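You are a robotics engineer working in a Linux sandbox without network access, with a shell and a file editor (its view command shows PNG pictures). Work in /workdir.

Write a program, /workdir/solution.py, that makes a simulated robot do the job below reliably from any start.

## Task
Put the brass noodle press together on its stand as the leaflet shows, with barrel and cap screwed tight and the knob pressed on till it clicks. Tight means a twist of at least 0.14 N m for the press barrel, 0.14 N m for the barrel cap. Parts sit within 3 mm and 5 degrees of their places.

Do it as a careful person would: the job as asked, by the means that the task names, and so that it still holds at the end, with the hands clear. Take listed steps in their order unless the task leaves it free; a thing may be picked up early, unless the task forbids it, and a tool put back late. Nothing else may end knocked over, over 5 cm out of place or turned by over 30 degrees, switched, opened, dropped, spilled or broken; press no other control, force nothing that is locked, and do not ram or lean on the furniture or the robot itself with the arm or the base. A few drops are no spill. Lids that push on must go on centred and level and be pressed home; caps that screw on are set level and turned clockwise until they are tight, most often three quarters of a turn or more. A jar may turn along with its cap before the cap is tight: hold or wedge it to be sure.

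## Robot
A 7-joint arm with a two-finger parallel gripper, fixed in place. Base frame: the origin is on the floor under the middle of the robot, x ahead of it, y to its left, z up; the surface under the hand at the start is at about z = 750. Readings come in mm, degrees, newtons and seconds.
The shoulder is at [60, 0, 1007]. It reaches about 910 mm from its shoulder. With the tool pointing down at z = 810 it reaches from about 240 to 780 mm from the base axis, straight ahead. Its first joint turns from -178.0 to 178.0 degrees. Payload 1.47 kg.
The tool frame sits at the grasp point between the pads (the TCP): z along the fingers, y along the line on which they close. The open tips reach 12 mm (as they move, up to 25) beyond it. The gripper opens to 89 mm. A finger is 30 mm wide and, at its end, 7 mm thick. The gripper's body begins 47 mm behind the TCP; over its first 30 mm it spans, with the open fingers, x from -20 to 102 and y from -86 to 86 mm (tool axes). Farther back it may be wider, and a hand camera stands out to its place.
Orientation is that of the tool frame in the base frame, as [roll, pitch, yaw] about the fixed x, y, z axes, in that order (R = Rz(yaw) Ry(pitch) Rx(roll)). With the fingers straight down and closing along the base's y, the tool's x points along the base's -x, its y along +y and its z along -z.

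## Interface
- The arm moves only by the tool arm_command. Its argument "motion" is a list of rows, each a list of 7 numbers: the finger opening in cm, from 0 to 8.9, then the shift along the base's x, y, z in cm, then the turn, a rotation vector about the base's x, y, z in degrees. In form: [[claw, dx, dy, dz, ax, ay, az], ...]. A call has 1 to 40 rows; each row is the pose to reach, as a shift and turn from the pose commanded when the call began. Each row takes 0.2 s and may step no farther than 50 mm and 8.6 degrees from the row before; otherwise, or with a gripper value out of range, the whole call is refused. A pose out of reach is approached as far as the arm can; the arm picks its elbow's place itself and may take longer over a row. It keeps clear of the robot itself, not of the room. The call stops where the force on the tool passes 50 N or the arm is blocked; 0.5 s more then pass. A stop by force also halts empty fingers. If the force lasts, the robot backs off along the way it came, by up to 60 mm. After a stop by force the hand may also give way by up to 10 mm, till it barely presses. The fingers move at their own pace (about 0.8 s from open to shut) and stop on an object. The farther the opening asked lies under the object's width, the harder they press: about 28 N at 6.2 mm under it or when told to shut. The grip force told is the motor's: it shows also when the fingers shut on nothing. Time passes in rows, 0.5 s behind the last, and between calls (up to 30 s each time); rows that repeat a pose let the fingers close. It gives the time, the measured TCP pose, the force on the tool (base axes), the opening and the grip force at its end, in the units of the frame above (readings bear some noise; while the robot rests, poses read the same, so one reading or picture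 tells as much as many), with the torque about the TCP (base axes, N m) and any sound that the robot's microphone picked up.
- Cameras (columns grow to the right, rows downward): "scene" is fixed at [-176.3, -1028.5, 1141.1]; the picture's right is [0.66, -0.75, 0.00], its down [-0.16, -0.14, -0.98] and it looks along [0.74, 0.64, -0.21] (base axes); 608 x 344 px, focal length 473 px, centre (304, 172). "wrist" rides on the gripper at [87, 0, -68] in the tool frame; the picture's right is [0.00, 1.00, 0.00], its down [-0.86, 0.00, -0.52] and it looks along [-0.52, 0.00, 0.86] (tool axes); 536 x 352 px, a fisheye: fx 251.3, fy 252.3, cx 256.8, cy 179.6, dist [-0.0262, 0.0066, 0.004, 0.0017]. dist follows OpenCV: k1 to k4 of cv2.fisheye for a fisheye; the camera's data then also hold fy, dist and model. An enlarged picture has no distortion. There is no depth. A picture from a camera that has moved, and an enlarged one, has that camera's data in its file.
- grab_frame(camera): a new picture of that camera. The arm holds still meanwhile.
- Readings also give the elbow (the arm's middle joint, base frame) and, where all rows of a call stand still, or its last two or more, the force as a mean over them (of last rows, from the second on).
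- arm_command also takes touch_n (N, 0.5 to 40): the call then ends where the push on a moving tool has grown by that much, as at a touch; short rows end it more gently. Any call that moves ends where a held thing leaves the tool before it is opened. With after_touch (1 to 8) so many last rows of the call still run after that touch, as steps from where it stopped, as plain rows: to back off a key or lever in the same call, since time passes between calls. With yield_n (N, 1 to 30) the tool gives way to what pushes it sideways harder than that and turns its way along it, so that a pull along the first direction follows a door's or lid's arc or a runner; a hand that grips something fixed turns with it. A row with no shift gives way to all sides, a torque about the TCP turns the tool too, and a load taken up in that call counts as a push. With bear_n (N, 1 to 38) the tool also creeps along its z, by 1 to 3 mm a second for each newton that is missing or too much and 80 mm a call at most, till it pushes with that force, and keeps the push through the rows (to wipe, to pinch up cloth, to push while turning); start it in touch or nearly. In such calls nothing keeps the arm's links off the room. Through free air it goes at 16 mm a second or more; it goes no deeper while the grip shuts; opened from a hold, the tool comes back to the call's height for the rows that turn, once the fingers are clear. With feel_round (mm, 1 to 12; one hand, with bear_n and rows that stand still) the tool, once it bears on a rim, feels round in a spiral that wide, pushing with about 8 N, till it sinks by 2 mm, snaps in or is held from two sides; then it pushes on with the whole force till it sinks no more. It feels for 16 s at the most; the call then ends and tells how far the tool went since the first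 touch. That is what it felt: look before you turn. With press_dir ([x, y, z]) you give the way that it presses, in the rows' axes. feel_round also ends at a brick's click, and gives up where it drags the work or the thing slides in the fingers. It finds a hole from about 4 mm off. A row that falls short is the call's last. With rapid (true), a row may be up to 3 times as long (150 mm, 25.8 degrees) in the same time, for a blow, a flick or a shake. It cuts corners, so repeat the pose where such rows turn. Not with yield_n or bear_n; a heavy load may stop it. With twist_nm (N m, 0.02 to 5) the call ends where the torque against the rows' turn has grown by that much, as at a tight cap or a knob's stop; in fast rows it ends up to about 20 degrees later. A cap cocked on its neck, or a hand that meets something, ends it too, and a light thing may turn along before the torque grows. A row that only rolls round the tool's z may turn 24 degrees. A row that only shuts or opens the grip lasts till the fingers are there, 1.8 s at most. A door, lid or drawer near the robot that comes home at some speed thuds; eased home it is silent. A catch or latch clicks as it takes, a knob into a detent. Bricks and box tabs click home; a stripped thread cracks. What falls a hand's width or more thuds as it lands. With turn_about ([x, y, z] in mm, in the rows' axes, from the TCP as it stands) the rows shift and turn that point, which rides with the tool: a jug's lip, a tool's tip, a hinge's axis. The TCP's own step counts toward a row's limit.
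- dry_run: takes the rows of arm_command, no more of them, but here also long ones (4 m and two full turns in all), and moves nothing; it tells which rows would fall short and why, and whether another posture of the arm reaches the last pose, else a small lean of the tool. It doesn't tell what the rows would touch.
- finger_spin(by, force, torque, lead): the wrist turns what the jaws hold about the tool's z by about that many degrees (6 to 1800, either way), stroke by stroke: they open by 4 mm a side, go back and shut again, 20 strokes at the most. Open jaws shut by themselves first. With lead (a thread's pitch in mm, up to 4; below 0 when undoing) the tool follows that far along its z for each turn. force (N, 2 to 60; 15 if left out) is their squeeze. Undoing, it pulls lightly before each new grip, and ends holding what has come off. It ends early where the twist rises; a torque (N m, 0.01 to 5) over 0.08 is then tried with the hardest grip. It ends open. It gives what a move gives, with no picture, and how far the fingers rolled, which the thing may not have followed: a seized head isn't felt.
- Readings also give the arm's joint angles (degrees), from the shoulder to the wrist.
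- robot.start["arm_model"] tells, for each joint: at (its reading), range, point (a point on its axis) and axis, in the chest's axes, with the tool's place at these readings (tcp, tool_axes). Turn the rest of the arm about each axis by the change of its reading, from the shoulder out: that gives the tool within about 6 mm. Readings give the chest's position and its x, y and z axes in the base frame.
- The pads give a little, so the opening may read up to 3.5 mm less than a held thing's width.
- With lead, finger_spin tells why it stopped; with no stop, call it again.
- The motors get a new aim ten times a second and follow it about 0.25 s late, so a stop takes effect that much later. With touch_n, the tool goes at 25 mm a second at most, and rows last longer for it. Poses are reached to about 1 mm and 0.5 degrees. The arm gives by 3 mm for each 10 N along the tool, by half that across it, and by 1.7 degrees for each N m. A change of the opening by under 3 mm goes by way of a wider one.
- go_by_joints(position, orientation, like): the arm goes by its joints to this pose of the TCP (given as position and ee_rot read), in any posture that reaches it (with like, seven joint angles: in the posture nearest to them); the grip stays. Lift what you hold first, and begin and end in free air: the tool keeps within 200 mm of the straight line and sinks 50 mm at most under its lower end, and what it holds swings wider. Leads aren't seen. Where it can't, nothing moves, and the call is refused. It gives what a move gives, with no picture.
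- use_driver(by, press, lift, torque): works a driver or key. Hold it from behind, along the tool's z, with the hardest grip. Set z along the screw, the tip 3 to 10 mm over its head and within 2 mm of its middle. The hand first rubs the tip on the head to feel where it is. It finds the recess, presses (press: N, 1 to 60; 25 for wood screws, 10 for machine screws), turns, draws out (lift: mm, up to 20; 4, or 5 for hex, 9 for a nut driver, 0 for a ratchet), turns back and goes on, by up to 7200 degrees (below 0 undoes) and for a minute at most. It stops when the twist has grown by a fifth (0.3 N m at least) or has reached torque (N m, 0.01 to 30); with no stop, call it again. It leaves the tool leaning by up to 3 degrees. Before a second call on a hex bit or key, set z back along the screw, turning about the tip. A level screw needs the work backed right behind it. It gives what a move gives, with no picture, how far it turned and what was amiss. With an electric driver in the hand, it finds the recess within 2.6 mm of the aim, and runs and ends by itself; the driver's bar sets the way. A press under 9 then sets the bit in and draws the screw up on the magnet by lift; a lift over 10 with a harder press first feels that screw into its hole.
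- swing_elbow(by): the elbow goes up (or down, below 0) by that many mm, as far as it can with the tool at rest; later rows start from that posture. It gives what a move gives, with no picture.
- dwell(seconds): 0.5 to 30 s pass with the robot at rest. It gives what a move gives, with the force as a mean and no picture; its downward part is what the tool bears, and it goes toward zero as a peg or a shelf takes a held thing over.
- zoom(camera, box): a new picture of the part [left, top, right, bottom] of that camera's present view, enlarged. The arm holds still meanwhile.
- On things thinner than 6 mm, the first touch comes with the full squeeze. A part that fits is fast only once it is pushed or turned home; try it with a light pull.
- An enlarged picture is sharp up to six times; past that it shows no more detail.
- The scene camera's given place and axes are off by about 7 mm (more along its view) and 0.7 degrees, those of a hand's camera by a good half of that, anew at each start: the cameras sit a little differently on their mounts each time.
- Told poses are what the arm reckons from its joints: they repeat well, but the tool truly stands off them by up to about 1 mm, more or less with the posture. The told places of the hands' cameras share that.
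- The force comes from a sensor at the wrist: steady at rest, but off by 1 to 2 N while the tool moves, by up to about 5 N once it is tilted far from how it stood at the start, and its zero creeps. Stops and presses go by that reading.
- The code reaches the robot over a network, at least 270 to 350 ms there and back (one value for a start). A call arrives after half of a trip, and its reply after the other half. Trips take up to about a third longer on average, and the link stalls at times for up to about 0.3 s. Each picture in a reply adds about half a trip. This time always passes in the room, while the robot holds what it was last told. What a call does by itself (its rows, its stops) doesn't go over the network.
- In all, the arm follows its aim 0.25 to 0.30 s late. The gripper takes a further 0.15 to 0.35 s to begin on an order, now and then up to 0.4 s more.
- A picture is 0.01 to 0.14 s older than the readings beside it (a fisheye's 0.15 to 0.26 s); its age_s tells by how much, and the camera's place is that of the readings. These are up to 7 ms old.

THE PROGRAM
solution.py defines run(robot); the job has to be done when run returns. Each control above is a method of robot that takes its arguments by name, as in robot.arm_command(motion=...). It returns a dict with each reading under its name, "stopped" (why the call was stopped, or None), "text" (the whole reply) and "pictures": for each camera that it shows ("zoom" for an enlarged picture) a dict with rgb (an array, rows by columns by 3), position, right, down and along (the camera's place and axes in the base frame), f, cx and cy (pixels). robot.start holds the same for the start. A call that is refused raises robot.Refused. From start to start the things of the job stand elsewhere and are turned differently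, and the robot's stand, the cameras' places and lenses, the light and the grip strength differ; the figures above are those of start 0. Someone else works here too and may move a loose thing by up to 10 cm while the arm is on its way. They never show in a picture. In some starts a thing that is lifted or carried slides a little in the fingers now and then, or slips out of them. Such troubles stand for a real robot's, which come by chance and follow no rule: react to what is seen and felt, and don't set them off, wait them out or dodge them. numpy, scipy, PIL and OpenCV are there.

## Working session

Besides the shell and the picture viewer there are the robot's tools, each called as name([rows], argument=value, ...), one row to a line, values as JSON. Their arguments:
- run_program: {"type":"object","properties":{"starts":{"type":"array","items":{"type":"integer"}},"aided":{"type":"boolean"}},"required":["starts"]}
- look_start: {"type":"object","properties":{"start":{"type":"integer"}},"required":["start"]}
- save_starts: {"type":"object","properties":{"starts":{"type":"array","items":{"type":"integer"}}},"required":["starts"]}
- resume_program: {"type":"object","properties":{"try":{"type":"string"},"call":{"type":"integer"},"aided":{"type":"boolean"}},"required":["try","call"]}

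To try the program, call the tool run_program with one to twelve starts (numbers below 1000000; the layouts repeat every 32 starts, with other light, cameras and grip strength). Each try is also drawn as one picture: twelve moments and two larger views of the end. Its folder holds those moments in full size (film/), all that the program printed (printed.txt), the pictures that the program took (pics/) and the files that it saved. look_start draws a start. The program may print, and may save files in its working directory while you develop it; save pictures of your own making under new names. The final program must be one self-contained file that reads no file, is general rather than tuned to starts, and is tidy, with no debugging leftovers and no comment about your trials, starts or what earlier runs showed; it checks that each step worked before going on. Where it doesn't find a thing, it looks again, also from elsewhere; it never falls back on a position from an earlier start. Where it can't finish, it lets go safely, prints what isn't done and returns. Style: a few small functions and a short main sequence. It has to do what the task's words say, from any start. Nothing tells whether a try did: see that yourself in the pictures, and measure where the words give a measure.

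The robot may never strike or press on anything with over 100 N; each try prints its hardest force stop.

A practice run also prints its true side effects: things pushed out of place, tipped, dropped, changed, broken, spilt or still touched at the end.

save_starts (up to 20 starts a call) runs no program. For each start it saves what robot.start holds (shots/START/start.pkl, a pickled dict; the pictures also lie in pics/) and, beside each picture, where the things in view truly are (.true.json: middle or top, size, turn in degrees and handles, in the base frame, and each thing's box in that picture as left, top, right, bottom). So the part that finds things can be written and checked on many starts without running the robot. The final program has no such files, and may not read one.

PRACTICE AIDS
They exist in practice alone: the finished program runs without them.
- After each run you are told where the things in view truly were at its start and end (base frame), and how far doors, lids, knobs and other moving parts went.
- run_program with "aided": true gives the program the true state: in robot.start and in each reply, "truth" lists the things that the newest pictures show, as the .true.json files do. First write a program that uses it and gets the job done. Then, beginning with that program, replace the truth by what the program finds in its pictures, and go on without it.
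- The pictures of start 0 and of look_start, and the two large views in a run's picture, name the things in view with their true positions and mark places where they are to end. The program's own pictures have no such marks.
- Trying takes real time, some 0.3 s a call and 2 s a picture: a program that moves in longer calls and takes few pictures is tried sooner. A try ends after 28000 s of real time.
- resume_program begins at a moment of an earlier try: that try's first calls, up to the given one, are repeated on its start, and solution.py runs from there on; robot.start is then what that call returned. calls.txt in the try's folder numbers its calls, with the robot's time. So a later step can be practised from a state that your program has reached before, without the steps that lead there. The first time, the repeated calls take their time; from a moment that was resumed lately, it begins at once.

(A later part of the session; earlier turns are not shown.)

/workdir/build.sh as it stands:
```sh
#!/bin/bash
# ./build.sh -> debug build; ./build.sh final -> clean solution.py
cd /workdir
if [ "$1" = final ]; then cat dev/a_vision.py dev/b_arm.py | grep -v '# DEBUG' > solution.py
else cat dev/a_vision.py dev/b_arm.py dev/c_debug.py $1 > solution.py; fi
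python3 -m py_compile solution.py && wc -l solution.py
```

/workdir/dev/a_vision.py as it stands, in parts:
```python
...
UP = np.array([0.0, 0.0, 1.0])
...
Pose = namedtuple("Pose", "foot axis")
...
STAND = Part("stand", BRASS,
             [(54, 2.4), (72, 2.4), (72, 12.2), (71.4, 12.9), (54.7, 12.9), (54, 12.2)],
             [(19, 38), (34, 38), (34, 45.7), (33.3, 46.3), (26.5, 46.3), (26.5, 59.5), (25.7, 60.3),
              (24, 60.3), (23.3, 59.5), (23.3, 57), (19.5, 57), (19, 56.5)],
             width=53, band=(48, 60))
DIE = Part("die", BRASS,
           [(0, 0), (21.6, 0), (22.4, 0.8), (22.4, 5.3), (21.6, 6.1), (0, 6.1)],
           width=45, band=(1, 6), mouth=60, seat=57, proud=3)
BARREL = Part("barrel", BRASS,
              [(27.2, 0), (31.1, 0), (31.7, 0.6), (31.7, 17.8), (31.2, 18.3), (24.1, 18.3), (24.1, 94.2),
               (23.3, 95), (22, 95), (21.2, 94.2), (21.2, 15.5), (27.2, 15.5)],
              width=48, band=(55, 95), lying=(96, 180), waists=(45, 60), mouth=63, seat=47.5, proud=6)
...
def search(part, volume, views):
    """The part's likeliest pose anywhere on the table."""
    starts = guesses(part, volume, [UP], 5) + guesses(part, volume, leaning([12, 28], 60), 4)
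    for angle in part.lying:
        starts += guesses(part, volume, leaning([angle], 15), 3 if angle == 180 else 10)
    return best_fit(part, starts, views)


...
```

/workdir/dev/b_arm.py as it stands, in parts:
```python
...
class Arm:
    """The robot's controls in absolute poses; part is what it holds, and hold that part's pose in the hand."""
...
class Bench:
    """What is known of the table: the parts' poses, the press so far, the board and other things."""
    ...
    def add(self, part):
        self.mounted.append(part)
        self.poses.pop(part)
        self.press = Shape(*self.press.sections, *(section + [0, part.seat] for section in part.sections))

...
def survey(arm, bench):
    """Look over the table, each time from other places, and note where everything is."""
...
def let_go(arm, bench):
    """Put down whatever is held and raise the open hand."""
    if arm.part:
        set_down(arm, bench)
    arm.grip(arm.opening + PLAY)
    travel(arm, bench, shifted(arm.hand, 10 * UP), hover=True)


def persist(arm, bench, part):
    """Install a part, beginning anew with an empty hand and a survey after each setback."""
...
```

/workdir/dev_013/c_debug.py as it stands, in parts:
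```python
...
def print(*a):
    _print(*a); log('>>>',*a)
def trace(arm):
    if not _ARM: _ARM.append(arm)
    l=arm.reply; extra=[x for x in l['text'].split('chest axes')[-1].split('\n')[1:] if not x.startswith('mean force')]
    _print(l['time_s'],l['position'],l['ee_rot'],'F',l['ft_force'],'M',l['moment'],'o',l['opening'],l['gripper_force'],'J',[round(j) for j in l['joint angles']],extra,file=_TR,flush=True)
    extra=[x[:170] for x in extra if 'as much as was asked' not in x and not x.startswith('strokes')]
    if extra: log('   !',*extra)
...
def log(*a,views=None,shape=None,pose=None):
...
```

resume_program(try="016_start43", call=238, aided=true)

```text
start 43: the program crashed; ended at 667 s after 0 calls; force stops 0; side effects: none; picture: runs/017_start43/film.png
truly, at the start (base frame, mm): press stand middle [515.0, -437.0, 780.0], turned 106.0 degrees; noodle die middle [503.0, -190.0, 769.0], turned -90.0 degrees; plunger middle [584.0, -135.0, 817.0], turned 16.0 degrees; press barrel middle [674.0, -366.0, 797.0], turned 60.0 degrees; barrel cap middle [432.0, -51.0, 767.0], turned -142.0 degrees; wooden knob middle [422.0, -195.0, 767.0], turned -49.0 degrees; press board middle [558.0, -90.0, 758.0], turned -90.0 degrees
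truly, at the end (base frame, mm): press stand middle [479.0, -311.0, 780.0], turned 122.0 degrees; plunger middle [585.0, -127.0, 817.0], turned 15.0 degrees; press barrel middle [477.0, -302.0, 854.0], turned 97.0 degrees; barrel cap middle [432.0, -45.0, 767.0], turned -136.0 degrees; wooden knob middle [422.0, -195.0, 767.0], turned -49.0 degrees; press board middle [560.0, -80.0, 758.0], turned -91.0 degrees; tumbler middle [730.0, -205.0, 796.0], turned -90.0 degrees; teaspoon middle [695.0, -70.0, 757.0], turned -84.0 degrees
Traceback (most recent call last):
  File "solution.py", line 1207, in run
    try: _run(robot)
         ~~~~^^^^^^^
  File "solution.py", line 1214, in _run
    arm, bench = Arm(robot), Bench()
                 ~~~^^^^^^^
  File "solution.py", line 529, in __init__
    self.lens = Lens(robot.start["pictures"]["wrist"]["rgb"])
                     ~~~~~~~~~~~~~~~~~~~~~~~^^^^^^^^^
KeyError: 'wrist'
```

```bash
cd /workdir && cat > dev/x_cocked.py <<'EOF'

def _run(robot):
    r = robot.dwell(seconds=0.5); g = robot.grab_frame(camera="wrist")
    robot.start = dict(r, pictures=g["pictures"])
    arm, bench = Arm(robot), Bench()
    bench.poses[DIE] = None; bench.add(DIE)
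    log('result', persist(arm, bench, BARREL))
    let_go(arm, bench)
EOF
./build.sh dev/x_cocked.py
```

```text
1218 solution.py
```

resume_program(try="016_start43", call=238, aided=true)

```text
start 43: the program crashed; ended at 670 s after 3 calls; force stops 0; side effects: none; picture: runs/018_start43/film.png
truly, at the start (base frame, mm): press stand middle [515.0, -437.0, 780.0], turned 106.0 degrees; noodle die middle [503.0, -190.0, 769.0], turned -90.0 degrees; plunger middle [584.0, -135.0, 817.0], turned 16.0 degrees; press barrel middle [674.0, -366.0, 797.0], turned 60.0 degrees; barrel cap middle [432.0, -51.0, 767.0], turned -142.0 degrees; wooden knob middle [422.0, -195.0, 767.0], turned -49.0 degrees; press board middle [558.0, -90.0, 758.0], turned -90.0 degrees
truly, at the end (base frame, mm): press stand middle [479.0, -311.0, 780.0], turned 122.0 degrees; plunger middle [585.0, -127.0, 817.0], turned 15.0 degrees; press barrel middle [477.0, -302.0, 854.0], turned 97.0 degrees; barrel cap middle [432.0, -45.0, 767.0], turned -136.0 degrees; wooden knob middle [422.0, -195.0, 767.0], turned -49.0 degrees; press board middle [560.0, -80.0, 758.0], turned -91.0 degrees; tumbler middle [730.0, -205.0, 796.0], turned -90.0 degrees; teaspoon middle [695.0, -70.0, 757.0], turned -84.0 degrees
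Traceback (most recent call last):
  File "solution.py", line 1207, in run
    try: _run(robot)
         ~~~~^^^^^^^
  File "solution.py", line 1217, in _run
    log('result', persist(arm, bench, BARREL))
                  ~~~~~~~^^^^^^^^^^^^^^^^^^^^
  File "solution.py", line 1155, in persist
    let_go(arm, bench)
    ~~~~~~^^^^^^^^^^^^
  File "solution.py", line 1147, in let_go
    travel(arm, bench, shifted(arm.hand, 10 * UP), hover=True)
    ~~~~~~^^^^^^^^^^^^^^^^^^^^^^^^^^^^^^^^^^^^^^^^^^^^^^^^^^^^
  File "solution.py", line 669, in travel
    relief, vias = np.full(GRID_SHAPE[:2], bench.skyline()), [(arm.hand.position + goal.position) / 2]
                                           ~~~~~~~~~~~~~^^
  File "solution.py", line 632, in skyline
    return self.obstacles()[:, 2].max(initial=BOARD + PLUNGER.height)
           ~~~~~~~~~~~~~~^^
  File "solution.py", line 628, in obstacles
    return np.vstack([np.zeros((0, 3))] + loose + [part.points(self.place(part)) for part in self.mounted])
                                                               ~~~~~~~~~~^^^^^^
  File "solution.py", line 613, in place
    return Pose(self.poses[STAND].foot + part.seat * UP, UP)
                ~~~~~~~~~~^^^^^^^
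KeyError: <<run_path>.Part object at 0x7fb074bf4590>
```

```bash
cd /workdir && cat > dev/x_cocked.py <<'EOF'

def _run(robot):
    r = robot.dwell(seconds=0.5); g = robot.grab_frame(camera="wrist")
    robot.start = dict(r, pictures=g["pictures"])
    arm, bench = Arm(robot), Bench()
    bench.poses[STAND] = Pose(np.array([479., -311, 750]), UP)
    bench.poses[DIE] = None; bench.add(DIE)
    let_go(arm, bench); survey(arm, bench)
    log('result', persist(arm, bench, BARREL))
    let_go(arm, bench)
EOF
./build.sh dev/x_cocked.py
```

```text
1220 solution.py
```

resume_program(try="016_start43", call=238, aided=true)

```text
start 43: the program ran to its end; ended at 931 s after 66 calls; force stops 0; side effects: none; picture: runs/019_start43/film.png
truly, at the start (base frame, mm): press stand middle [515.0, -437.0, 780.0], turned 106.0 degrees; noodle die middle [503.0, -190.0, 769.0], turned -90.0 degrees; plunger middle [584.0, -135.0, 817.0], turned 16.0 degrees; press barrel middle [674.0, -366.0, 797.0], turned 60.0 degrees; barrel cap middle [432.0, -51.0, 767.0], turned -142.0 degrees; wooden knob middle [422.0, -195.0, 767.0], turned -49.0 degrees; press board middle [558.0, -90.0, 758.0], turned -90.0 degrees
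truly, at the end (base frame, mm): press stand middle [479.0, -311.0, 780.0], turned 121.0 degrees; plunger middle [585.0, -127.0, 817.0], turned 15.0 degrees; press barrel middle [479.0, -311.0, 845.0], turned -37.0 degrees; barrel cap middle [432.0, -45.0, 767.0], turned -136.0 degrees; wooden knob middle [422.0, -195.0, 767.0], turned -49.0 degrees; press board middle [560.0, -80.0, 758.0], turned -91.0 degrees; tumbler middle [730.0, -205.0, 796.0], turned -90.0 degrees; teaspoon middle [695.0, -70.0, 757.0], turned -84.0 degrees
```

```bash
cd /workdir && cut -c1-170 runs/019_start43/log.txt; tail -n 22 runs/019_start43/trace.txt | cut -c1-200; ./build.sh
```

```text
746 stand 0.41 [ 479.  -310.9  750. ] tilt 0.0 to -108 [-1.11  1.25 -5.56] [-0.35  0.33  0.03]
746 survey barrel 0.48 [ 478.1 -308.4  806.8] tilt 8.0 to 104
746 survey plunger 0.51 [ 584.1 -127.2  760.5] tilt 0.2 to -22
746 survey cap 0.49 [434.2 -45.8 755.2] tilt 12.8 to 178
746 survey knob 0.32 [ 421.7 -193.8  748.9] tilt 4.0 to -119
785 press 0.45 [ 479.1 -311.1  750. ] tilt 0.0 to -90 #14
785 locate barrel 0.51 [ 478.2 -308.2  806.3] tilt 7.8 to 104 #14
842    ! fingers rolled: 540.0
886    ! fingers rolled: 540.0
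905    ! fingers rolled: 85.0 stopped: the twist at the wrist rose to the torque asked for
926 press 0.46 [ 478.8 -310.8  750. ] tilt 0.0 to -90 #17
926 locate barrel 0.53 [ 478.7 -310.9  797.4] tilt 0.2 to 73 #17
926 offset barrel [-0.   0.2 -0.1] 0.2
926 result True
737.9 [474.4, -309.1, 965.9] [-180.0, -0.2, -36.6] F [0.1, 0.7, -0.6] M [-0.1, 0.03, -0.01] o 88.8 0.1 J [-8, 10, -30, 106, 6, 65, -4] []
741.6 [458.2, -379.4, 963.7] [180.0, 0.4, -106.8] F [0.2, 0.5, -0.7] M [-0.08, 0.02, -0.01] o 88.8 0.0 J [-10, 20, -39, 97, 14, 68, 54] []
745.8 [483.4, -311.2, 965.0] [180.0, 0.0, -176.8] F [0.1, 0.4, -0.4] M [-0.06, 0.02, 0.0] o 88.8 0.1 J [10, 16, -52, 104, 14, 66, 131] []
775.9 [460.5, -309.7, 964.9] [179.9, -0.1, -156.0] F [0.6, 0.5, -0.7] M [-0.07, 0.1, 0.0] o 88.8 0.1 J [9, 11, -50, 108, 9, 65, 112] []
780.5 [491.2, -312.6, 965.7] [179.9, -0.2, -35.7] F [0.4, 0.7, -0.2] M [-0.1, 0.06, 0.0] o 88.8 0.1 J [-6, 14, -34, 102, 8, 66, -6] []
785.0 [477.6, -284.3, 964.5] [180.0, 0.1, 83.8] F [0.4, 0.7, -0.6] M [-0.1, 0.06, -0.01] o 88.8 0.1 J [-14, 7, -22, 109, 3, 64, -120] []
791.4 [479.7, -305.2, 940.4] [-179.8, 0.1, -58.9] F [0.2, 0.8, -0.5] M [-0.11, 0.04, 0.0] o 74.1 0.1 J [-1, 13, -38, 108, 9, 62, 16] []
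793.4 [480.0, -310.9, 934.7] [-179.8, 0.1, -96.5] F [0.2, 0.8, -0.3] M [-0.11, 0.03, 0.0] o 74.1 0.1 J [2, 15, -42, 108, 12, 61, 52] []
796.9 [478.9, -311.0, 884.3] [179.9, -0.3, -96.4] F [0.1, 0.7, -0.4] M [-0.09, 0.01, 0.0] o 74.1 0.1 J [0, 19, -40, 112, 15, 54, 50] []
799.3 [478.9, -311.3, 884.4] [179.9, -0.3, -96.4] F [0.6, -0.1, -0.6] M [-0.05, 0.06, -0.01] o 47.1 27.9 J [0, 19, -40, 112, 15, 54, 50] []
841.5 [479.7, -310.6, 881.2] [179.3, -0.6, -96.5] F [0.4, 0.6, -0.4] M [-0.1, 0.05, 0.0] o 70.8 0.0 J [-6, 18, -32, 112, 11, 54, 53] ['fingers rolled: 540.0', 'strokes: 5']
843.9 [479.7, -310.6, 881.2] [179.3, -0.6, -96.5] F [0.4, 0.8, -0.4] M [-0.05, 0.01, 0.03] o 46.7 28.1 J [-6, 18, -32, 112, 11, 54, 53] []
886.5 [479.6, -311.1, 879.6] [179.4, -0.3, -97.0] F [0.5, 0.6, -0.5] M [-0.09, 0.08, 0.0] o 70.8 0.0 J [-10, 18, -28, 112, 10, 53, 54] ['fingers rolled: 540.0', 'strokes: 5']
889.1 [479.6, -311.1, 879.6] [179.4, -0.3, -97.0] F [0.4, 0.5, -0.3] M [-0.13, 0.12, -0.03] o 47.1 27.9 J [-10, 18, -28, 112, 10, 53, 54] []
905.4 [479.8, -310.7, 878.8] [-179.8, -0.3, 132.6] F [0.2, 0.9, -0.3] M [-0.14, 0.03, 0.0] o 70.8 0.1 J [10, 24, -51, 112, 22, 56, 176] ['fingers rolled: 85.0', 'strokes: 3', 'stopped: the twist at th
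910.3 [480.1, -301.6, 928.9] [-179.8, 0.2, -95.4] F [0.0, 1.1, -0.4] M [-0.17, 0.0, 0.0] o 88.8 0.1 J [1, 14, -40, 110, 11, 60, 52] []
915.1 [481.4, -290.4, 928.9] [-179.7, 0.1, 60.1] F [0.2, 0.6, -0.7] M [-0.09, 0.03, -0.01] o 88.8 0.1 J [-14, 11, -22, 111, 5, 60, -98] []
917.0 [481.6, -288.3, 964.5] [-179.7, 0.2, 83.3] F [0.3, 0.9, -0.6] M [-0.14, 0.05, 0.0] o 88.8 0.1 J [-16, 9, -20, 108, 3, 65, -120] []
921.8 [496.9, -325.0, 964.2] [180.0, 0.0, -36.8] F [0.2, 0.7, -0.5] M [-0.11, 0.02, 0.0] o 88.8 0.0 J [-6, 17, -34, 99, 10, 67, -7] []
926.3 [458.8, -319.7, 965.1] [179.6, -0.1, -156.3] F [0.6, 0.8, -0.8] M [-0.11, 0.08, 0.01] o 88.8 0.1 J [7, 12, -50, 107, 10, 66, 110] []
929.5 [458.9, -319.7, 965.1] [179.6, -0.1, -156.1] F [0.5, 0.7, -0.4] M [-0.1, 0.08, 0.0] o 88.8 0.0 J [7, 12, -50, 107, 10, 66, 110] []
931.0 [458.1, -320.0, 975.2] [-179.9, 0.1, -156.1] F [0.6, 1.1, -0.5] M [-0.16, 0.09, 0.0] o 88.8 0.2 J [7, 11, -50, 106, 9, 66, 110] []
1210 solution.py
```

run_program(starts=[64,65,66,67,68,69,70,71])

```text
start 64: the program ran to its end; ended at 695 s after 212 calls; force stops 0; side effects: none; picture: runs/020_start64/film.png
truly, at the start (base frame, mm): press stand middle [574.0, -382.0, 780.0], turned 170.0 degrees; noodle die middle [486.0, -195.0, 769.0], turned -92.0 degrees; plunger middle [622.0, 101.0, 809.0], turned -87.0 degrees; press barrel middle [453.0, -122.0, 805.0], turned -172.0 degrees; barrel cap middle [417.0, -305.0, 761.0], turned 32.0 degrees; wooden knob middle [535.0, -60.0, 775.0], turned -109.0 degrees
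truly, at the end (base frame, mm): press stand middle [574.0, -382.0, 780.0], turned 170.0 degrees; plunger middle [574.0, -382.0, 872.0], turned -138.0 degrees; press barrel middle [574.0, -382.0, 845.0], turned 165.0 degrees; barrel cap middle [574.0, -382.0, 892.0], turned 45.0 degrees; wooden knob middle [574.0, -382.0, 935.0], turned -146.0 degrees; tumbler middle [730.0, -205.0, 796.0], turned -90.0 degrees; press board middle [544.0, -97.0, 758.0], turned -92.0 degrees; leaflet middle [828.0, -607.0, 883.0], turned -94.0 degrees; mug middle [865.0, -225.0, 797.0], turned 110.0 degrees; teaspoon middle [695.0, -70.0, 757.0], turned -84.0 degrees
The press is put together.

start 65: the program ran to its end; ended at 870 s after 286 calls; force stops 0; side effects: none; picture: runs/020_start65/film.png
truly, at the start (base frame, mm): press stand middle [573.0, -392.0, 780.0], turned 23.0 degrees; noodle die middle [487.0, -139.0, 769.0], turned -89.0 degrees; plunger middle [552.0, 214.0, 763.0], turned 36.0 degrees; press barrel middle [572.0, -167.0, 805.0], turned 123.0 degrees; barrel cap middle [466.0, -60.0, 769.0], turned 46.0 degrees; wooden knob middle [556.0, -40.0, 775.0], turned -53.0 degrees
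truly, at the end (base frame, mm): press stand middle [573.0, -391.0, 780.0], turned 21.0 degrees; press barrel middle [573.0, -391.0, 845.0], turned 99.0 degrees; barrel cap middle [573.0, -391.0, 892.0], turned -39.0 degrees; wooden knob middle [573.0, -391.0, 935.0], turned -86.0 degrees; leaflet middle [809.0, -552.0, 883.0], turned -92.0 degrees; tumbler middle [730.0, -155.0, 796.0], turned -90.0 degrees
Setback: the knob is not where it was.
The press is put together.

start 66: the program ran to its end; ended at 1061 s after 341 calls; force stops 0; side effects: none; picture: runs/020_start66/film.png
truly, at the start (base frame, mm): press stand middle [681.0, -251.0, 780.0], turned 80.0 degrees; noodle die middle [603.0, -40.0, 769.0], turned -90.0 degrees; plunger middle [707.0, 38.0, 817.0], turned 69.0 degrees; press barrel middle [702.0, 242.0, 802.0], turned -48.0 degrees; barrel cap middle [573.0, 200.0, 769.0], turned -144.0 degrees; wooden knob middle [709.0, 127.0, 775.0], turned 95.0 degrees
truly, at the end (base frame, mm): press stand middle [667.0, -247.0, 780.0], turned 78.0 degrees; plunger middle [667.0, -247.0, 872.0], turned 122.0 degrees; press barrel middle [667.0, -247.0, 845.0], turned 133.0 degrees; barrel cap middle [667.0, -247.0, 892.0], turned -164.0 degrees; wooden knob middle [667.0, -247.0, 935.0], turned -137.0 degrees; tumbler middle [830.0, -55.0, 796.0], turned -90.0 degrees; leaflet middle [906.0, -454.0, 883.0], turned -88.0 degrees; press board middle [658.0, 60.0, 758.0], turned -90.0 degrees
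Setback: the barrel is not where it was.
The press is put together.

start 67: the program ran to its end; ended at 971 s after 324 calls; force stops 0; side effects: none; picture: runs/020_start67/film.png
truly, at the start (base frame, mm): press stand middle [662.0, -394.0, 780.0], turned -121.0 degrees; noodle die middle [603.0, -140.0, 769.0], turned -90.0 degrees; plunger middle [563.0, 82.0, 817.0], turned -6.0 degrees; press barrel middle [578.0, -227.0, 802.0], turned 178.0 degrees; barrel cap middle [645.0, -39.0, 769.0], turned -66.0 degrees; wooden knob middle [571.0, -47.0, 775.0], turned -171.0 degrees
truly, at the end (base frame, mm): press stand middle [621.0, -333.0, 780.0], turned -123.0 degrees; plunger middle [621.0, -334.0, 872.0], turned -56.0 degrees; press barrel middle [621.0, -333.0, 845.0], turned 177.0 degrees; barrel cap middle [621.0, -333.0, 892.0], turned -92.0 degrees; wooden knob middle [621.0, -334.0, 935.0], turned 158.0 degrees; tumbler middle [830.0, -155.0, 796.0], turned -90.0 degrees; press board middle [658.0, -40.0, 758.0], turned -90.0 degrees
Setback: the cap slipped out of the fingers.
The press is put together.

start 68: the program ran to its end; ended at 697 s after 214 calls; force stops 0; side effects: none; picture: runs/020_start68/film.png
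truly, at the start (base frame, mm): press stand middle [559.0, -245.0, 780.0], turned 86.0 degrees; noodle die middle [553.0, -90.0, 769.0], turned -90.0 degrees; plunger middle [685.0, -275.0, 809.0], turned 43.0 degrees; press barrel middle [698.0, -160.0, 803.0], turned 89.0 degrees; barrel cap middle [486.0, -12.0, 768.0], turned -97.0 degrees; wooden knob middle [600.0, 60.0, 775.0], turned 100.0 degrees; press board middle [608.0, 10.0, 758.0], turned -90.0 degrees
truly, at the end (base frame, mm): press stand middle [559.0, -245.0, 780.0], turned 86.0 degrees; plunger middle [560.0, -245.0, 872.0], turned 92.0 degrees; press barrel middle [559.0, -245.0, 845.0], turned 139.0 degrees; barrel cap middle [559.0, -245.0, 892.0], turned 116.0 degrees; wooden knob middle [560.0, -245.0, 935.0], turned 74.0 degrees; tumbler middle [780.0, -105.0, 796.0], turned -90.0 degrees; press board middle [608.0, 10.0, 758.0], turned -90.0 degrees; leaflet middle [868.0, -500.0, 883.0], turned -87.0 degrees; teaspoon middle [745.0, 30.0, 757.0], turned -84.0 degrees
The press is put together.

start 69: the program ran to its end; ended at 715 s after 222 calls; force stops 0; side effects: none; picture: runs/020_start69/film.png
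truly, at the start (base frame, mm): press stand middle [571.0, -315.0, 780.0], turned -7.0 degrees; noodle die middle [553.0, -90.0, 769.0], turned -90.0 degrees; plunger middle [563.0, -189.0, 809.0], turned 90.0 degrees; press barrel middle [538.0, 166.0, 805.0], turned -30.0 degrees; barrel cap middle [526.0, 64.0, 769.0], turned -168.0 degrees; wooden knob middle [647.0, 125.0, 775.0], turned -99.0 degrees
truly, at the end (base frame, mm): press stand middle [571.0, -315.0, 780.0], turned -8.0 degrees; plunger middle [571.0, -315.0, 872.0], turned 73.0 degrees; press barrel middle [571.0, -315.0, 845.0], turned -62.0 degrees; barrel cap middle [571.0, -315.0, 892.0], turned 145.0 degrees; wooden knob middle [571.0, -315.0, 935.0], turned 11.0 degrees; leaflet middle [878.0, -513.0, 883.0], turned -87.0 degrees; tumbler middle [780.0, -105.0, 796.0], turned -90.0 degrees
The press is put together.

start 70: the program ran to its end; ended at 983 s after 333 calls; force stops 0; side effects: none; picture: runs/020_start70/film.png
truly, at the start (base frame, mm): press stand middle [525.0, -442.0, 780.0], turned -4.0 degrees; noodle die middle [453.0, -190.0, 769.0], turned -90.0 degrees; plunger middle [539.0, 66.0, 817.0], turned 18.0 degrees; press barrel middle [595.0, -305.0, 797.0], turned -15.0 degrees; barrel cap middle [496.0, -81.0, 769.0], turned -134.0 degrees; wooden knob middle [401.0, 15.0, 775.0], turned -166.0 degrees; press board middle [508.0, -90.0, 758.0], turned -90.0 degrees; tumbler middle [680.0, -205.0, 796.0], turned -90.0 degrees; teaspoon middle [645.0, -70.0, 757.0], turned -84.0 degrees
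truly, at the end (base frame, mm): press stand middle [525.0, -442.0, 780.0], turned -5.0 degrees; plunger middle [526.0, -443.0, 872.0], turned -40.0 degrees; press barrel middle [525.0, -442.0, 845.0], turned -28.0 degrees; barrel cap middle [525.0, -442.0, 892.0], turned -162.0 degrees; wooden knob middle [526.0, -443.0, 935.0], turned 68.0 degrees; leaflet middle [772.0, -602.0, 883.0], turned -90.0 degrees; tumbler middle [680.0, -205.0, 796.0], turned -90.0 degrees; bread crumb middle [760.0, -350.0, 752.0], turned -90.0 degrees
Setback: the arm did not get through.
Setback: the knob is not where it was.
The press is put together.

start 71: the program ran to its end; ended at 992 s after 324 calls; force stops 0; side effects: none; picture: runs/020_start71/film.png
truly, at the start (base frame, mm): press stand middle [520.0, -404.0, 780.0], turned -166.0 degrees; noodle die middle [445.0, -127.0, 769.0], turned -91.0 degrees; plunger middle [527.0, -21.0, 817.0], turned -112.0 degrees; press barrel middle [522.0, -181.0, 805.0], turned -114.0 degrees; barrel cap middle [528.0, 154.0, 766.0], turned 69.0 degrees; wooden knob middle [407.0, -60.0, 775.0], turned -105.0 degrees; press board middle [502.0, -28.0, 758.0], turned -91.0 degrees; teaspoon middle [645.0, -20.0, 757.0], turned -84.0 degrees; tumbler middle [680.0, -155.0, 796.0], turned -90.0 degrees
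truly, at the end (base frame, mm): press stand middle [520.0, -403.0, 780.0], turned -167.0 degrees; press barrel middle [520.0, -403.0, 845.0], turned -137.0 degrees; barrel cap middle [520.0, -403.0, 892.0], turned 29.0 degrees; wooden knob middle [520.0, -404.0, 935.0], turned -136.0 degrees; leaflet middle [825.0, -560.0, 883.0], turned -88.0 degrees; bread crumb middle [760.0, -300.0, 752.0], turned -90.0 degrees; tumbler middle [680.0, -155.0, 796.0], turned -90.0 degrees
Setback: the die slipped out of the fingers.
Setback: the cap is not where it was.
The press is put together.
```

```bash
cd /workdir; cp -r dev dev_020; grep -B8 -A8 "did not get" runs/020_start70/log.txt | cut -c1-260; for s in 64 65 66 67 68 69 70 71; do echo == $s; grep "insert\|short by\|pull\|heard\|offset" runs/020_start$s/log.txt | cut -c1-110 | sed 's/^[0-9]* //' | tr '\n' ';' | sed 's/  */ /g'; echo; done
```

```text
574    ! fingers rolled: 494.0 stopped: the twist at the wrist rose to the torque asked for
587 press 0.42 [ 525.4 -440.4  750. ] tilt 0.0 to -53 #53
587 locate cap 0.52 [ 525.3 -441.2  880.1] tilt 1.0 to 54 #53
587 offset cap [ 0.1 -0.6 -0.4] 1.0
604 locate knob 0.45 [400.2  15.9 757.8] tilt 0.8 to -75 #56
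604 grip knob cost 5 bite 7.5 yaw 27 slant 0 rest 0
620 last look knob 0.52 [400.7  16.1 757.8] tilt 0.0 to -121 #59
632    short by 18.1 [-175.3, -64.0, 90.6, 73.1, 65.0, 97.0, 32.3] 
636 >>> Setback: the arm did not get through.
643 set down [ 516. -204.  794.] -0.5
731 stand 0.52 [ 525.5 -440.8  750. ] tilt 0.0 to -63 [-5.1   1.03  3.19] [0.04 0.73 0.33]
731 survey knob 0.43 [ 517.3 -205.   758.3] tilt 3.6 to 132
752 locate knob 0.45 [ 516.3 -204.1  757.4] tilt 1.0 to 64 #74
752 grip knob cost 13 bite 7.5 yaw 69 slant 0 rest 0
763 last look knob 0.00 [ 516.7 -205.   757.4] tilt 0.0 to 93 #77
763 >>> Setback: the knob is not where it was.
862 stand 0.49 [ 525.5 -440.8  750. ] tilt 0.0 to -70 [-5.28  1.08  3.52] [0.08 0.75 0.34]
== 64
offset die [-88. 186.2 -40.8] 0.3;insert die proud 2.7;offset die [-0.1 -0.2 -0.3] 1.0;insert barrel proud 7.4;offset barrel [-0.1 -0.4 -0.7] 0.2;offset plunger [ 47.2 482.6 -62.6] 0.0;insert plunger proud 1.4;offset plunger [ 0.7 -0.1 -1.1] 0.1;insert cap proud 6.7;offset cap [ 0.1 -0.2 -1. ] 0.8; ! heard: snap;insert knob proud 0.1;pull 3.33;offset knob [ 0.3 -0.5 -2.5] 0.8;
== 65
offset die [-84.9 252.6 -40.8] 0.6;insert die proud 0.8;offset die [ 0.1 0.4 -0.5] 0.3;insert barrel proud 6.4;offset barrel [ 0.3 -0.1 -0.2] 0.1;offset plunger [ -20.1 649.8 -161.3] 99.1;offset plunger [-88. 463.4 -54.6] 0.3;insert plunger proud -0.5;offset plunger [ 0.7 0.3 -0.6] 0.2;insert cap proud 5.9;offset cap [0.3 0.1 0. ] 1.0; ! heard: snap;insert knob proud 0.9;pull 3.26;offset knob [ 0.3 0.1 -0.7] 1.2;
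== 66
 short by 6.0 [-5.3, 47.5, -24.6, 75.3, 20.0, 61.6, 72.6] ;offset die [-63.7 206.8 -40.9] 0.2;insert die proud 2.2;offset die [ 0.3 -0.1 -0.4] 0.3;insert barrel proud 6.5;offset barrel [ 0.3 -0.1 -0.3] 0.1;offset plunger [ 40.4 284.6 -54.1] 0.3;insert plunger proud 0.8;offset plunger [-0. -0.3 0. ] 0.4;insert cap proud 6.8;offset cap [ 0.5 0. -0.4] 1.0; ! heard: snap;insert knob proud -0.1;pull 3.08;offset knob [ 0.3 -0.7 -1.4] 0.6;
== 67
 short by 3.3 [-11.2, 38.7, -19.0, 88.4, -2.7, 47.9, 66.1] ;offset die [-18.6 193.3 -41.5] 0.1;insert die proud 1.2;offset die [-0.4 -0.7 -0.6] 0.3;insert barrel proud 6.3;offset barrel [ 0.1 -0.1 -0.3] 0.0;offset plunger [-58.3 415.1 -54.6] 0.0;insert plunger proud 4.7;offset plunger [-0.3 0.3 -0.1] 0.2;insert cap proud 6.4;offset cap [ 0.3 -0.1 -0.5] 1.2; ! heard: snap;insert knob proud -0.2;pull 3.12;offset knob [ 0.5 -0.9 -1.7] 2.6;
== 68
offset die [ -6. 154.5 -40.8] 0.3;insert die proud 1.8;offset die [ 0.2 -0. -0.3] 0.2;insert barrel proud 5.8;offset barrel [0. 0. 0.] 0.1;offset plunger [126. -30.4 -62.9] 0.1;insert plunger proud 0.1;offset plunger [ 0.4 -0.5 -0.2] 0.1;insert cap proud 6.0;offset cap [ 0.3 -0. -0.2] 0.7; ! heard: snap;insert knob proud -0.8;pull 3.19;offset knob [ 0.7 -0.5 -1.3] 1.1;
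== 69
offset die [-18. 224.9 -41.2] 0.2;insert die proud 3.5;offset die [-0.2 0.1 -0.4] 0.3;insert barrel proud 6.6;offset barrel [-0.4 0.2 0.1] 0.2;offset plunger [ -8.4 126.2 -62.7] 0.1;insert plunger proud 1.1;offset plunger [-1.1 0.6 0.3] 0.3;insert cap proud 5.9;offset cap [-0.1 0.2 -0.1] 1.6;insert knob proud 11.1; ! heard: snap stopped in row 5: it sank and bears again, or is held from two sides; the commanded pose ;insert knob proud -0.3;pull 3.09;offset knob [-0.2 -0.6 -1.9] 1.4;
== 70
offset die [-72.7 251.6 -40.8] 0.2;insert die proud 0.2;offset die [ 0.2 -0.5 -0.5] 0.1;insert barrel proud 6.3;offset barrel [ 0.2 -0.6 -0.2] 0.3;offset plunger [ 12.8 507.2 -54.4] 0.1;insert plunger proud 0.6;offset plunger [ 0.8 -0.9 -0.7] 0.3;insert cap proud 5.9;offset cap [ 0.1 -0.6 -0.4] 1.0; short by 18.1 [-175.3, -64.0, 90.6, 73.1, 65.0, 97.0, 32.3] ;insert knob proud 8.8; ! heard: snap stopped in row 5: it sank and bears again, or is held from two sides; the commanded pose ;insert knob proud -2.7;pull 3.01;offset knob [ 0.6 -1.3 -1.2] 1.2;
== 71
offset die [-75.2 276.9 -41. ] 0.1;offset die [-74.1 365. -48.4] 0.2;insert die proud 1.1;offset die [ 0.7 0.3 -0.3] 0.1;insert barrel proud 7.7;offset barrel [ 0.1 0. -0.3] 0.1;offset plunger [ 6.4 382.4 -54.1] 0.1;insert plunger proud -1.2;offset plunger [ 0.3 0.7 -0.8] 0.1;insert cap proud 6.0;offset cap [ 0.1 0. -0.2] 1.3; ! heard: snap;insert knob proud 0.3;pull 2.97;offset knob [-0.2 -0.8 -1.1] 1.6;
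```

```bash
cd /workdir; awk '$1>586 && $1<660' runs/020_start70/trace.txt | sed 's/F \[.*J /J /' | cut -c1-170; echo; for r in runs/020_start* runs/013_start*; do python3 - $r <<'EOF'
import sys,re
J=[(float(l.split()[0]),eval(re.search(r'J (\[.*?\])',l).group(1))) for l in open(sys.argv[1]+'/trace.txt')]
bad=[(t,j[0],j[1]) for t,j in J if abs(j[0])>100 and t>15]
print(sys.argv[1],len(bad),bad[:1],bad[-1:], 'max',max(abs(j[0]) for t,j in J))
EOF
done
```

```text
587.1 [509.2, -426.1, 1001.8] [-179.8, 0.0, 76.7] J [-48, 30, 7, 70, -4, 80, -118] []
593.5 [379.0, 15.7, 967.7] [179.9, 0.2, 114.7] J [-26, -33, 25, 144, 14, 67, -125] []
594.9 [365.5, 64.7, 967.8] [-179.9, 0.2, 122.5] J [-19, -36, 27, 145, 16, 68, -126] []
599.6 [454.1, 18.2, 967.7] [-179.9, 0.0, 2.7] J [-57, -25, 53, 131, 22, 66, -18] []
604.1 [369.8, -34.9, 967.6] [179.9, -0.2, -117.3] J [-74, -57, 51, 142, 41, 84, 72] []
610.6 [534.7, 22.0, 967.6] [179.9, 0.2, 30.4] J [-67, 4, 71, 115, -4, 64, -24] []
612.6 [535.0, 21.5, 1100.0] [179.9, 0.2, 30.2] J [-66, 0, 69, 95, 0, 85, -28] []
615.2 [534.8, 21.6, 1099.8] [179.9, 0.2, 30.2] J [-66, 0, 69, 95, 0, 85, -28] []
619.8 [399.7, 15.8, 836.8] [180.0, 0.2, 30.2] J [-56, -22, 61, 152, 29, 43, -49] []
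623.4 [400.8, 15.7, 794.0] [-180.0, -0.5, 29.7] J [-65, -11, 71, 155, 22, 30, -43] []
625.6 [400.9, 15.5, 794.2] [-180.0, -0.5, 29.7] J [-65, -11, 71, 155, 22, 30, -43] []
630.5 [540.6, -313.7, 883.3] [179.7, 0.4, -79.2] J [-163, -46, 113, 95, 44, 70, 19] []
632.4 [535.8, -392.3, 961.6] [180.0, 0.2, -102.0] J [-175, -64, 91, 73, 65, 97, 32] []
636.5 [488.3, -352.5, 961.5] [-179.8, 0.3, -101.9] J [-161, -62, 84, 92, 62, 94, 26] []
640.9 [515.3, -204.5, 814.6] [180.0, -0.5, -114.2] J [-135, -73, 91, 115, 75, 82, 45] []
643.4 [515.7, -205.1, 793.9] [180.0, -0.5, -114.1] J [-136, -74, 94, 115, 77, 80, 45] ["stopped in row 8: the force on the tool changed by as much as was asked; the comma
645.1 [515.8, -205.0, 793.9] [180.0, -0.5, -114.1] J [-136, -74, 94, 115, 77, 80, 45] []
646.8 [516.6, -204.4, 825.0] [180.0, -0.5, -114.1] J [-135, -72, 91, 114, 74, 82, 46] []
648.6 [516.1, -204.5, 824.7] [180.0, -0.5, -114.1] J [-135, -72, 91, 115, 74, 82, 46] []
650.9 [516.1, -204.6, 967.3] [-180.0, -0.4, -114.2] J [-136, -64, 77, 105, 61, 95, 49] []
656.0 [506.4, 162.1, 1047.9] [180.0, -0.3, -104.8] J [-95, -68, 63, 99, 62, 111, 80] []
657.2 [506.1, 162.7, 1099.9] [180.0, -0.3, -104.9] J [-98, -62, 62, 90, 59, 115, 83] []

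runs/020_start64 0 [] [] max 86
runs/020_start65 0 [] [] max 97
runs/020_start66 0 [] [] max 42
runs/020_start67 0 [] [] max 69
runs/020_start68 0 [] [] max 103
runs/020_start69 0 [] [] max 56
runs/020_start70 9 [(630.5, -163, -46)] [(650.9, -136, -64)] max 175
runs/020_start71 1 [(277.8, -109, -35)] [(277.8, -109, -35)] max 109
runs/013_start34 0 [] [] max 89
runs/013_start35 0 [] [] max 65
runs/013_start36 0 [] [] max 79
runs/013_start40 0 [] [] max 60
runs/013_start42 4 [(467.6, 120, 44)] [(482.0, 106, 7)] max 153
runs/013_start44 0 [] [] max 70
runs/013_start45 0 [] [] max 90
runs/013_start46 0 [] [] max 86
```

```bash
cd /workdir && cat > /tmp/sq.py <<'EOF'
import sys,re,glob,numpy as np
for r in sys.argv[1:]:
    T=[(float(l.split()[0]),eval(re.search(r'J (\[.*?\])',l).group(1)),eval(re.search(r'(\[.*?\])',l).group(1))) for l in open(r+'/trace.txt')]
    ts=np.array([t[0] for t in T]); out=[]
    for l in open(r+'/calls.txt'):
        if 'go_by_joints' in l:
            t=float(l.split()[1]); i=int(abs(ts-t).argmin()); p=T[i][2]; az=np.degrees(np.arctan2(p[1],p[0]-60))
            out.append(f'{T[i-1][1][0]-az:.0f}>{T[i][1][0]-az:.0f}'+('R' if 'efus' in l else ''))
    print(r[5:],' '.join(out))
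EOF
python3 /tmp/sq.py runs/020_start?? runs/013_start?? runs/016_start3?
```

```text
020_start64 51>51 76>12 10>10 28>28 -10>-10 -63>-63 -3>-3 5>5 -11>-11
020_start65 -36>-36 -85>-15 17>17 2>2 31>31 18>18 -13>-13 21>21 -13>-13 -7>-7 -16>-16 -32>-32 12>12 -9>-9 2>2
020_start66 -22>-22 -27>-27 8>8 -4>-4 33>33 14>14 1>1 37>37 8>7 7>7 2>2 3>3 7>7 24>24 29>29 36>36 0>0 5>5 19>19 -3>-3 -10>-10
020_start67 -34>-34 -57>-57 -10>-10 -24>-24 12>12 -1>-1 -12>-12 26>26 1>1 4>4 37>37 -7>-7 2>2 -13>-13 -6>-6 14>14 22>22 29>29 3>3 -1>-1
020_start68 88>43 81>16 13>13 31>31 2>2 21>21 40>40 -2>-2 11>11
020_start69 -31>-31 -44>-44 -5>-5 -15>-15 2>2 -17>-17 12>12 -20>-20 -9>-9
020_start70 -29>-29 -36>-36 -1>-1 -12>-12 25>25 25>25 -14>-14 -34>-34 -69>-69 -118>-4 -11>-11 27>27 2>2 23>23 -9>-9 8>8 14>14 33>33 24>24 34>34
020_start71 83>58 73>7 0>1 19>19 -30>-30 -41>-41 6>6 -8>-8 19>19 -103>-7 -13>-13 -13>-13 -27>-27 -32>-32 -22>-22 2>2 13>13 21>21 -14>-14 -60>-60
013_start34 72>10 -34>-34 4>4 -21>-21 -37>-37 -25>-25 18>18 -21>-21 -10>-10
013_start35 -27>-27 2>2 23>23 -3>-3 2>2 -9>-10 -2>-2 -1>-1
013_start36 -17>-17 -7>-7 9>9 14>14 43>43 20>20 44>43 50>50 80>53 12>12 56>55 14>14
013_start40 82>14 -31>-31 15>15 -13>-13 -4>-4 -11>-11 41>41 -18>-18
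013_start42 -28>-28 2>2 15>15 10>10 18>18 27>27 88>21 4>4 33>33 3>3 -13>-13 3>3
013_start44 -21>-21 7>7 88>21 -12>-12 24>24 -5>-5 -3>-3
013_start45 74>10 -23>-23 -16>-16 26>26 -10>-10 23>23 -2>-2 -7>-7 -9>-9
013_start46 -41>-41 11>11 15>15 -4>-4 13>13 3>3
016_start32 -10>-10 19>19 31>31 13>13 35>35 45>45 46>46 11>11 -4>-4 36>36 1>1 31>31 66>66 24>24 -4>-4 21>21 43>43 78>29 32>32 6>6 -3>-3 16>16 5>5 -29>-29
016_start33 -47>-47 -6>-6 38>38 13>13 3>3 18>18 37>37 3>3 -13>-13 9>9 58>58 -9>-9 42>42 77>10 -9>-9 -3>-3 21>22 101>6
016_start37 13>13 25>25 76>61 17>17 36>36 48>48 136>136 136>136 133>132 112>111 103>6
016_start38 -39>-39 8>8 31>31 3>3 6>6 10>10 29>29 -0>-0 12>12 30>30 -3>-3 13>13 29>29 0>0
016_start39 -48>-48 8>8 49>49 11>11 1>1 20>20 46>46 39>39 -7>-7 28>28 0>0 -6>-6 49>49 -2>-2 -28>-28 2>2 31>31 14>14
```

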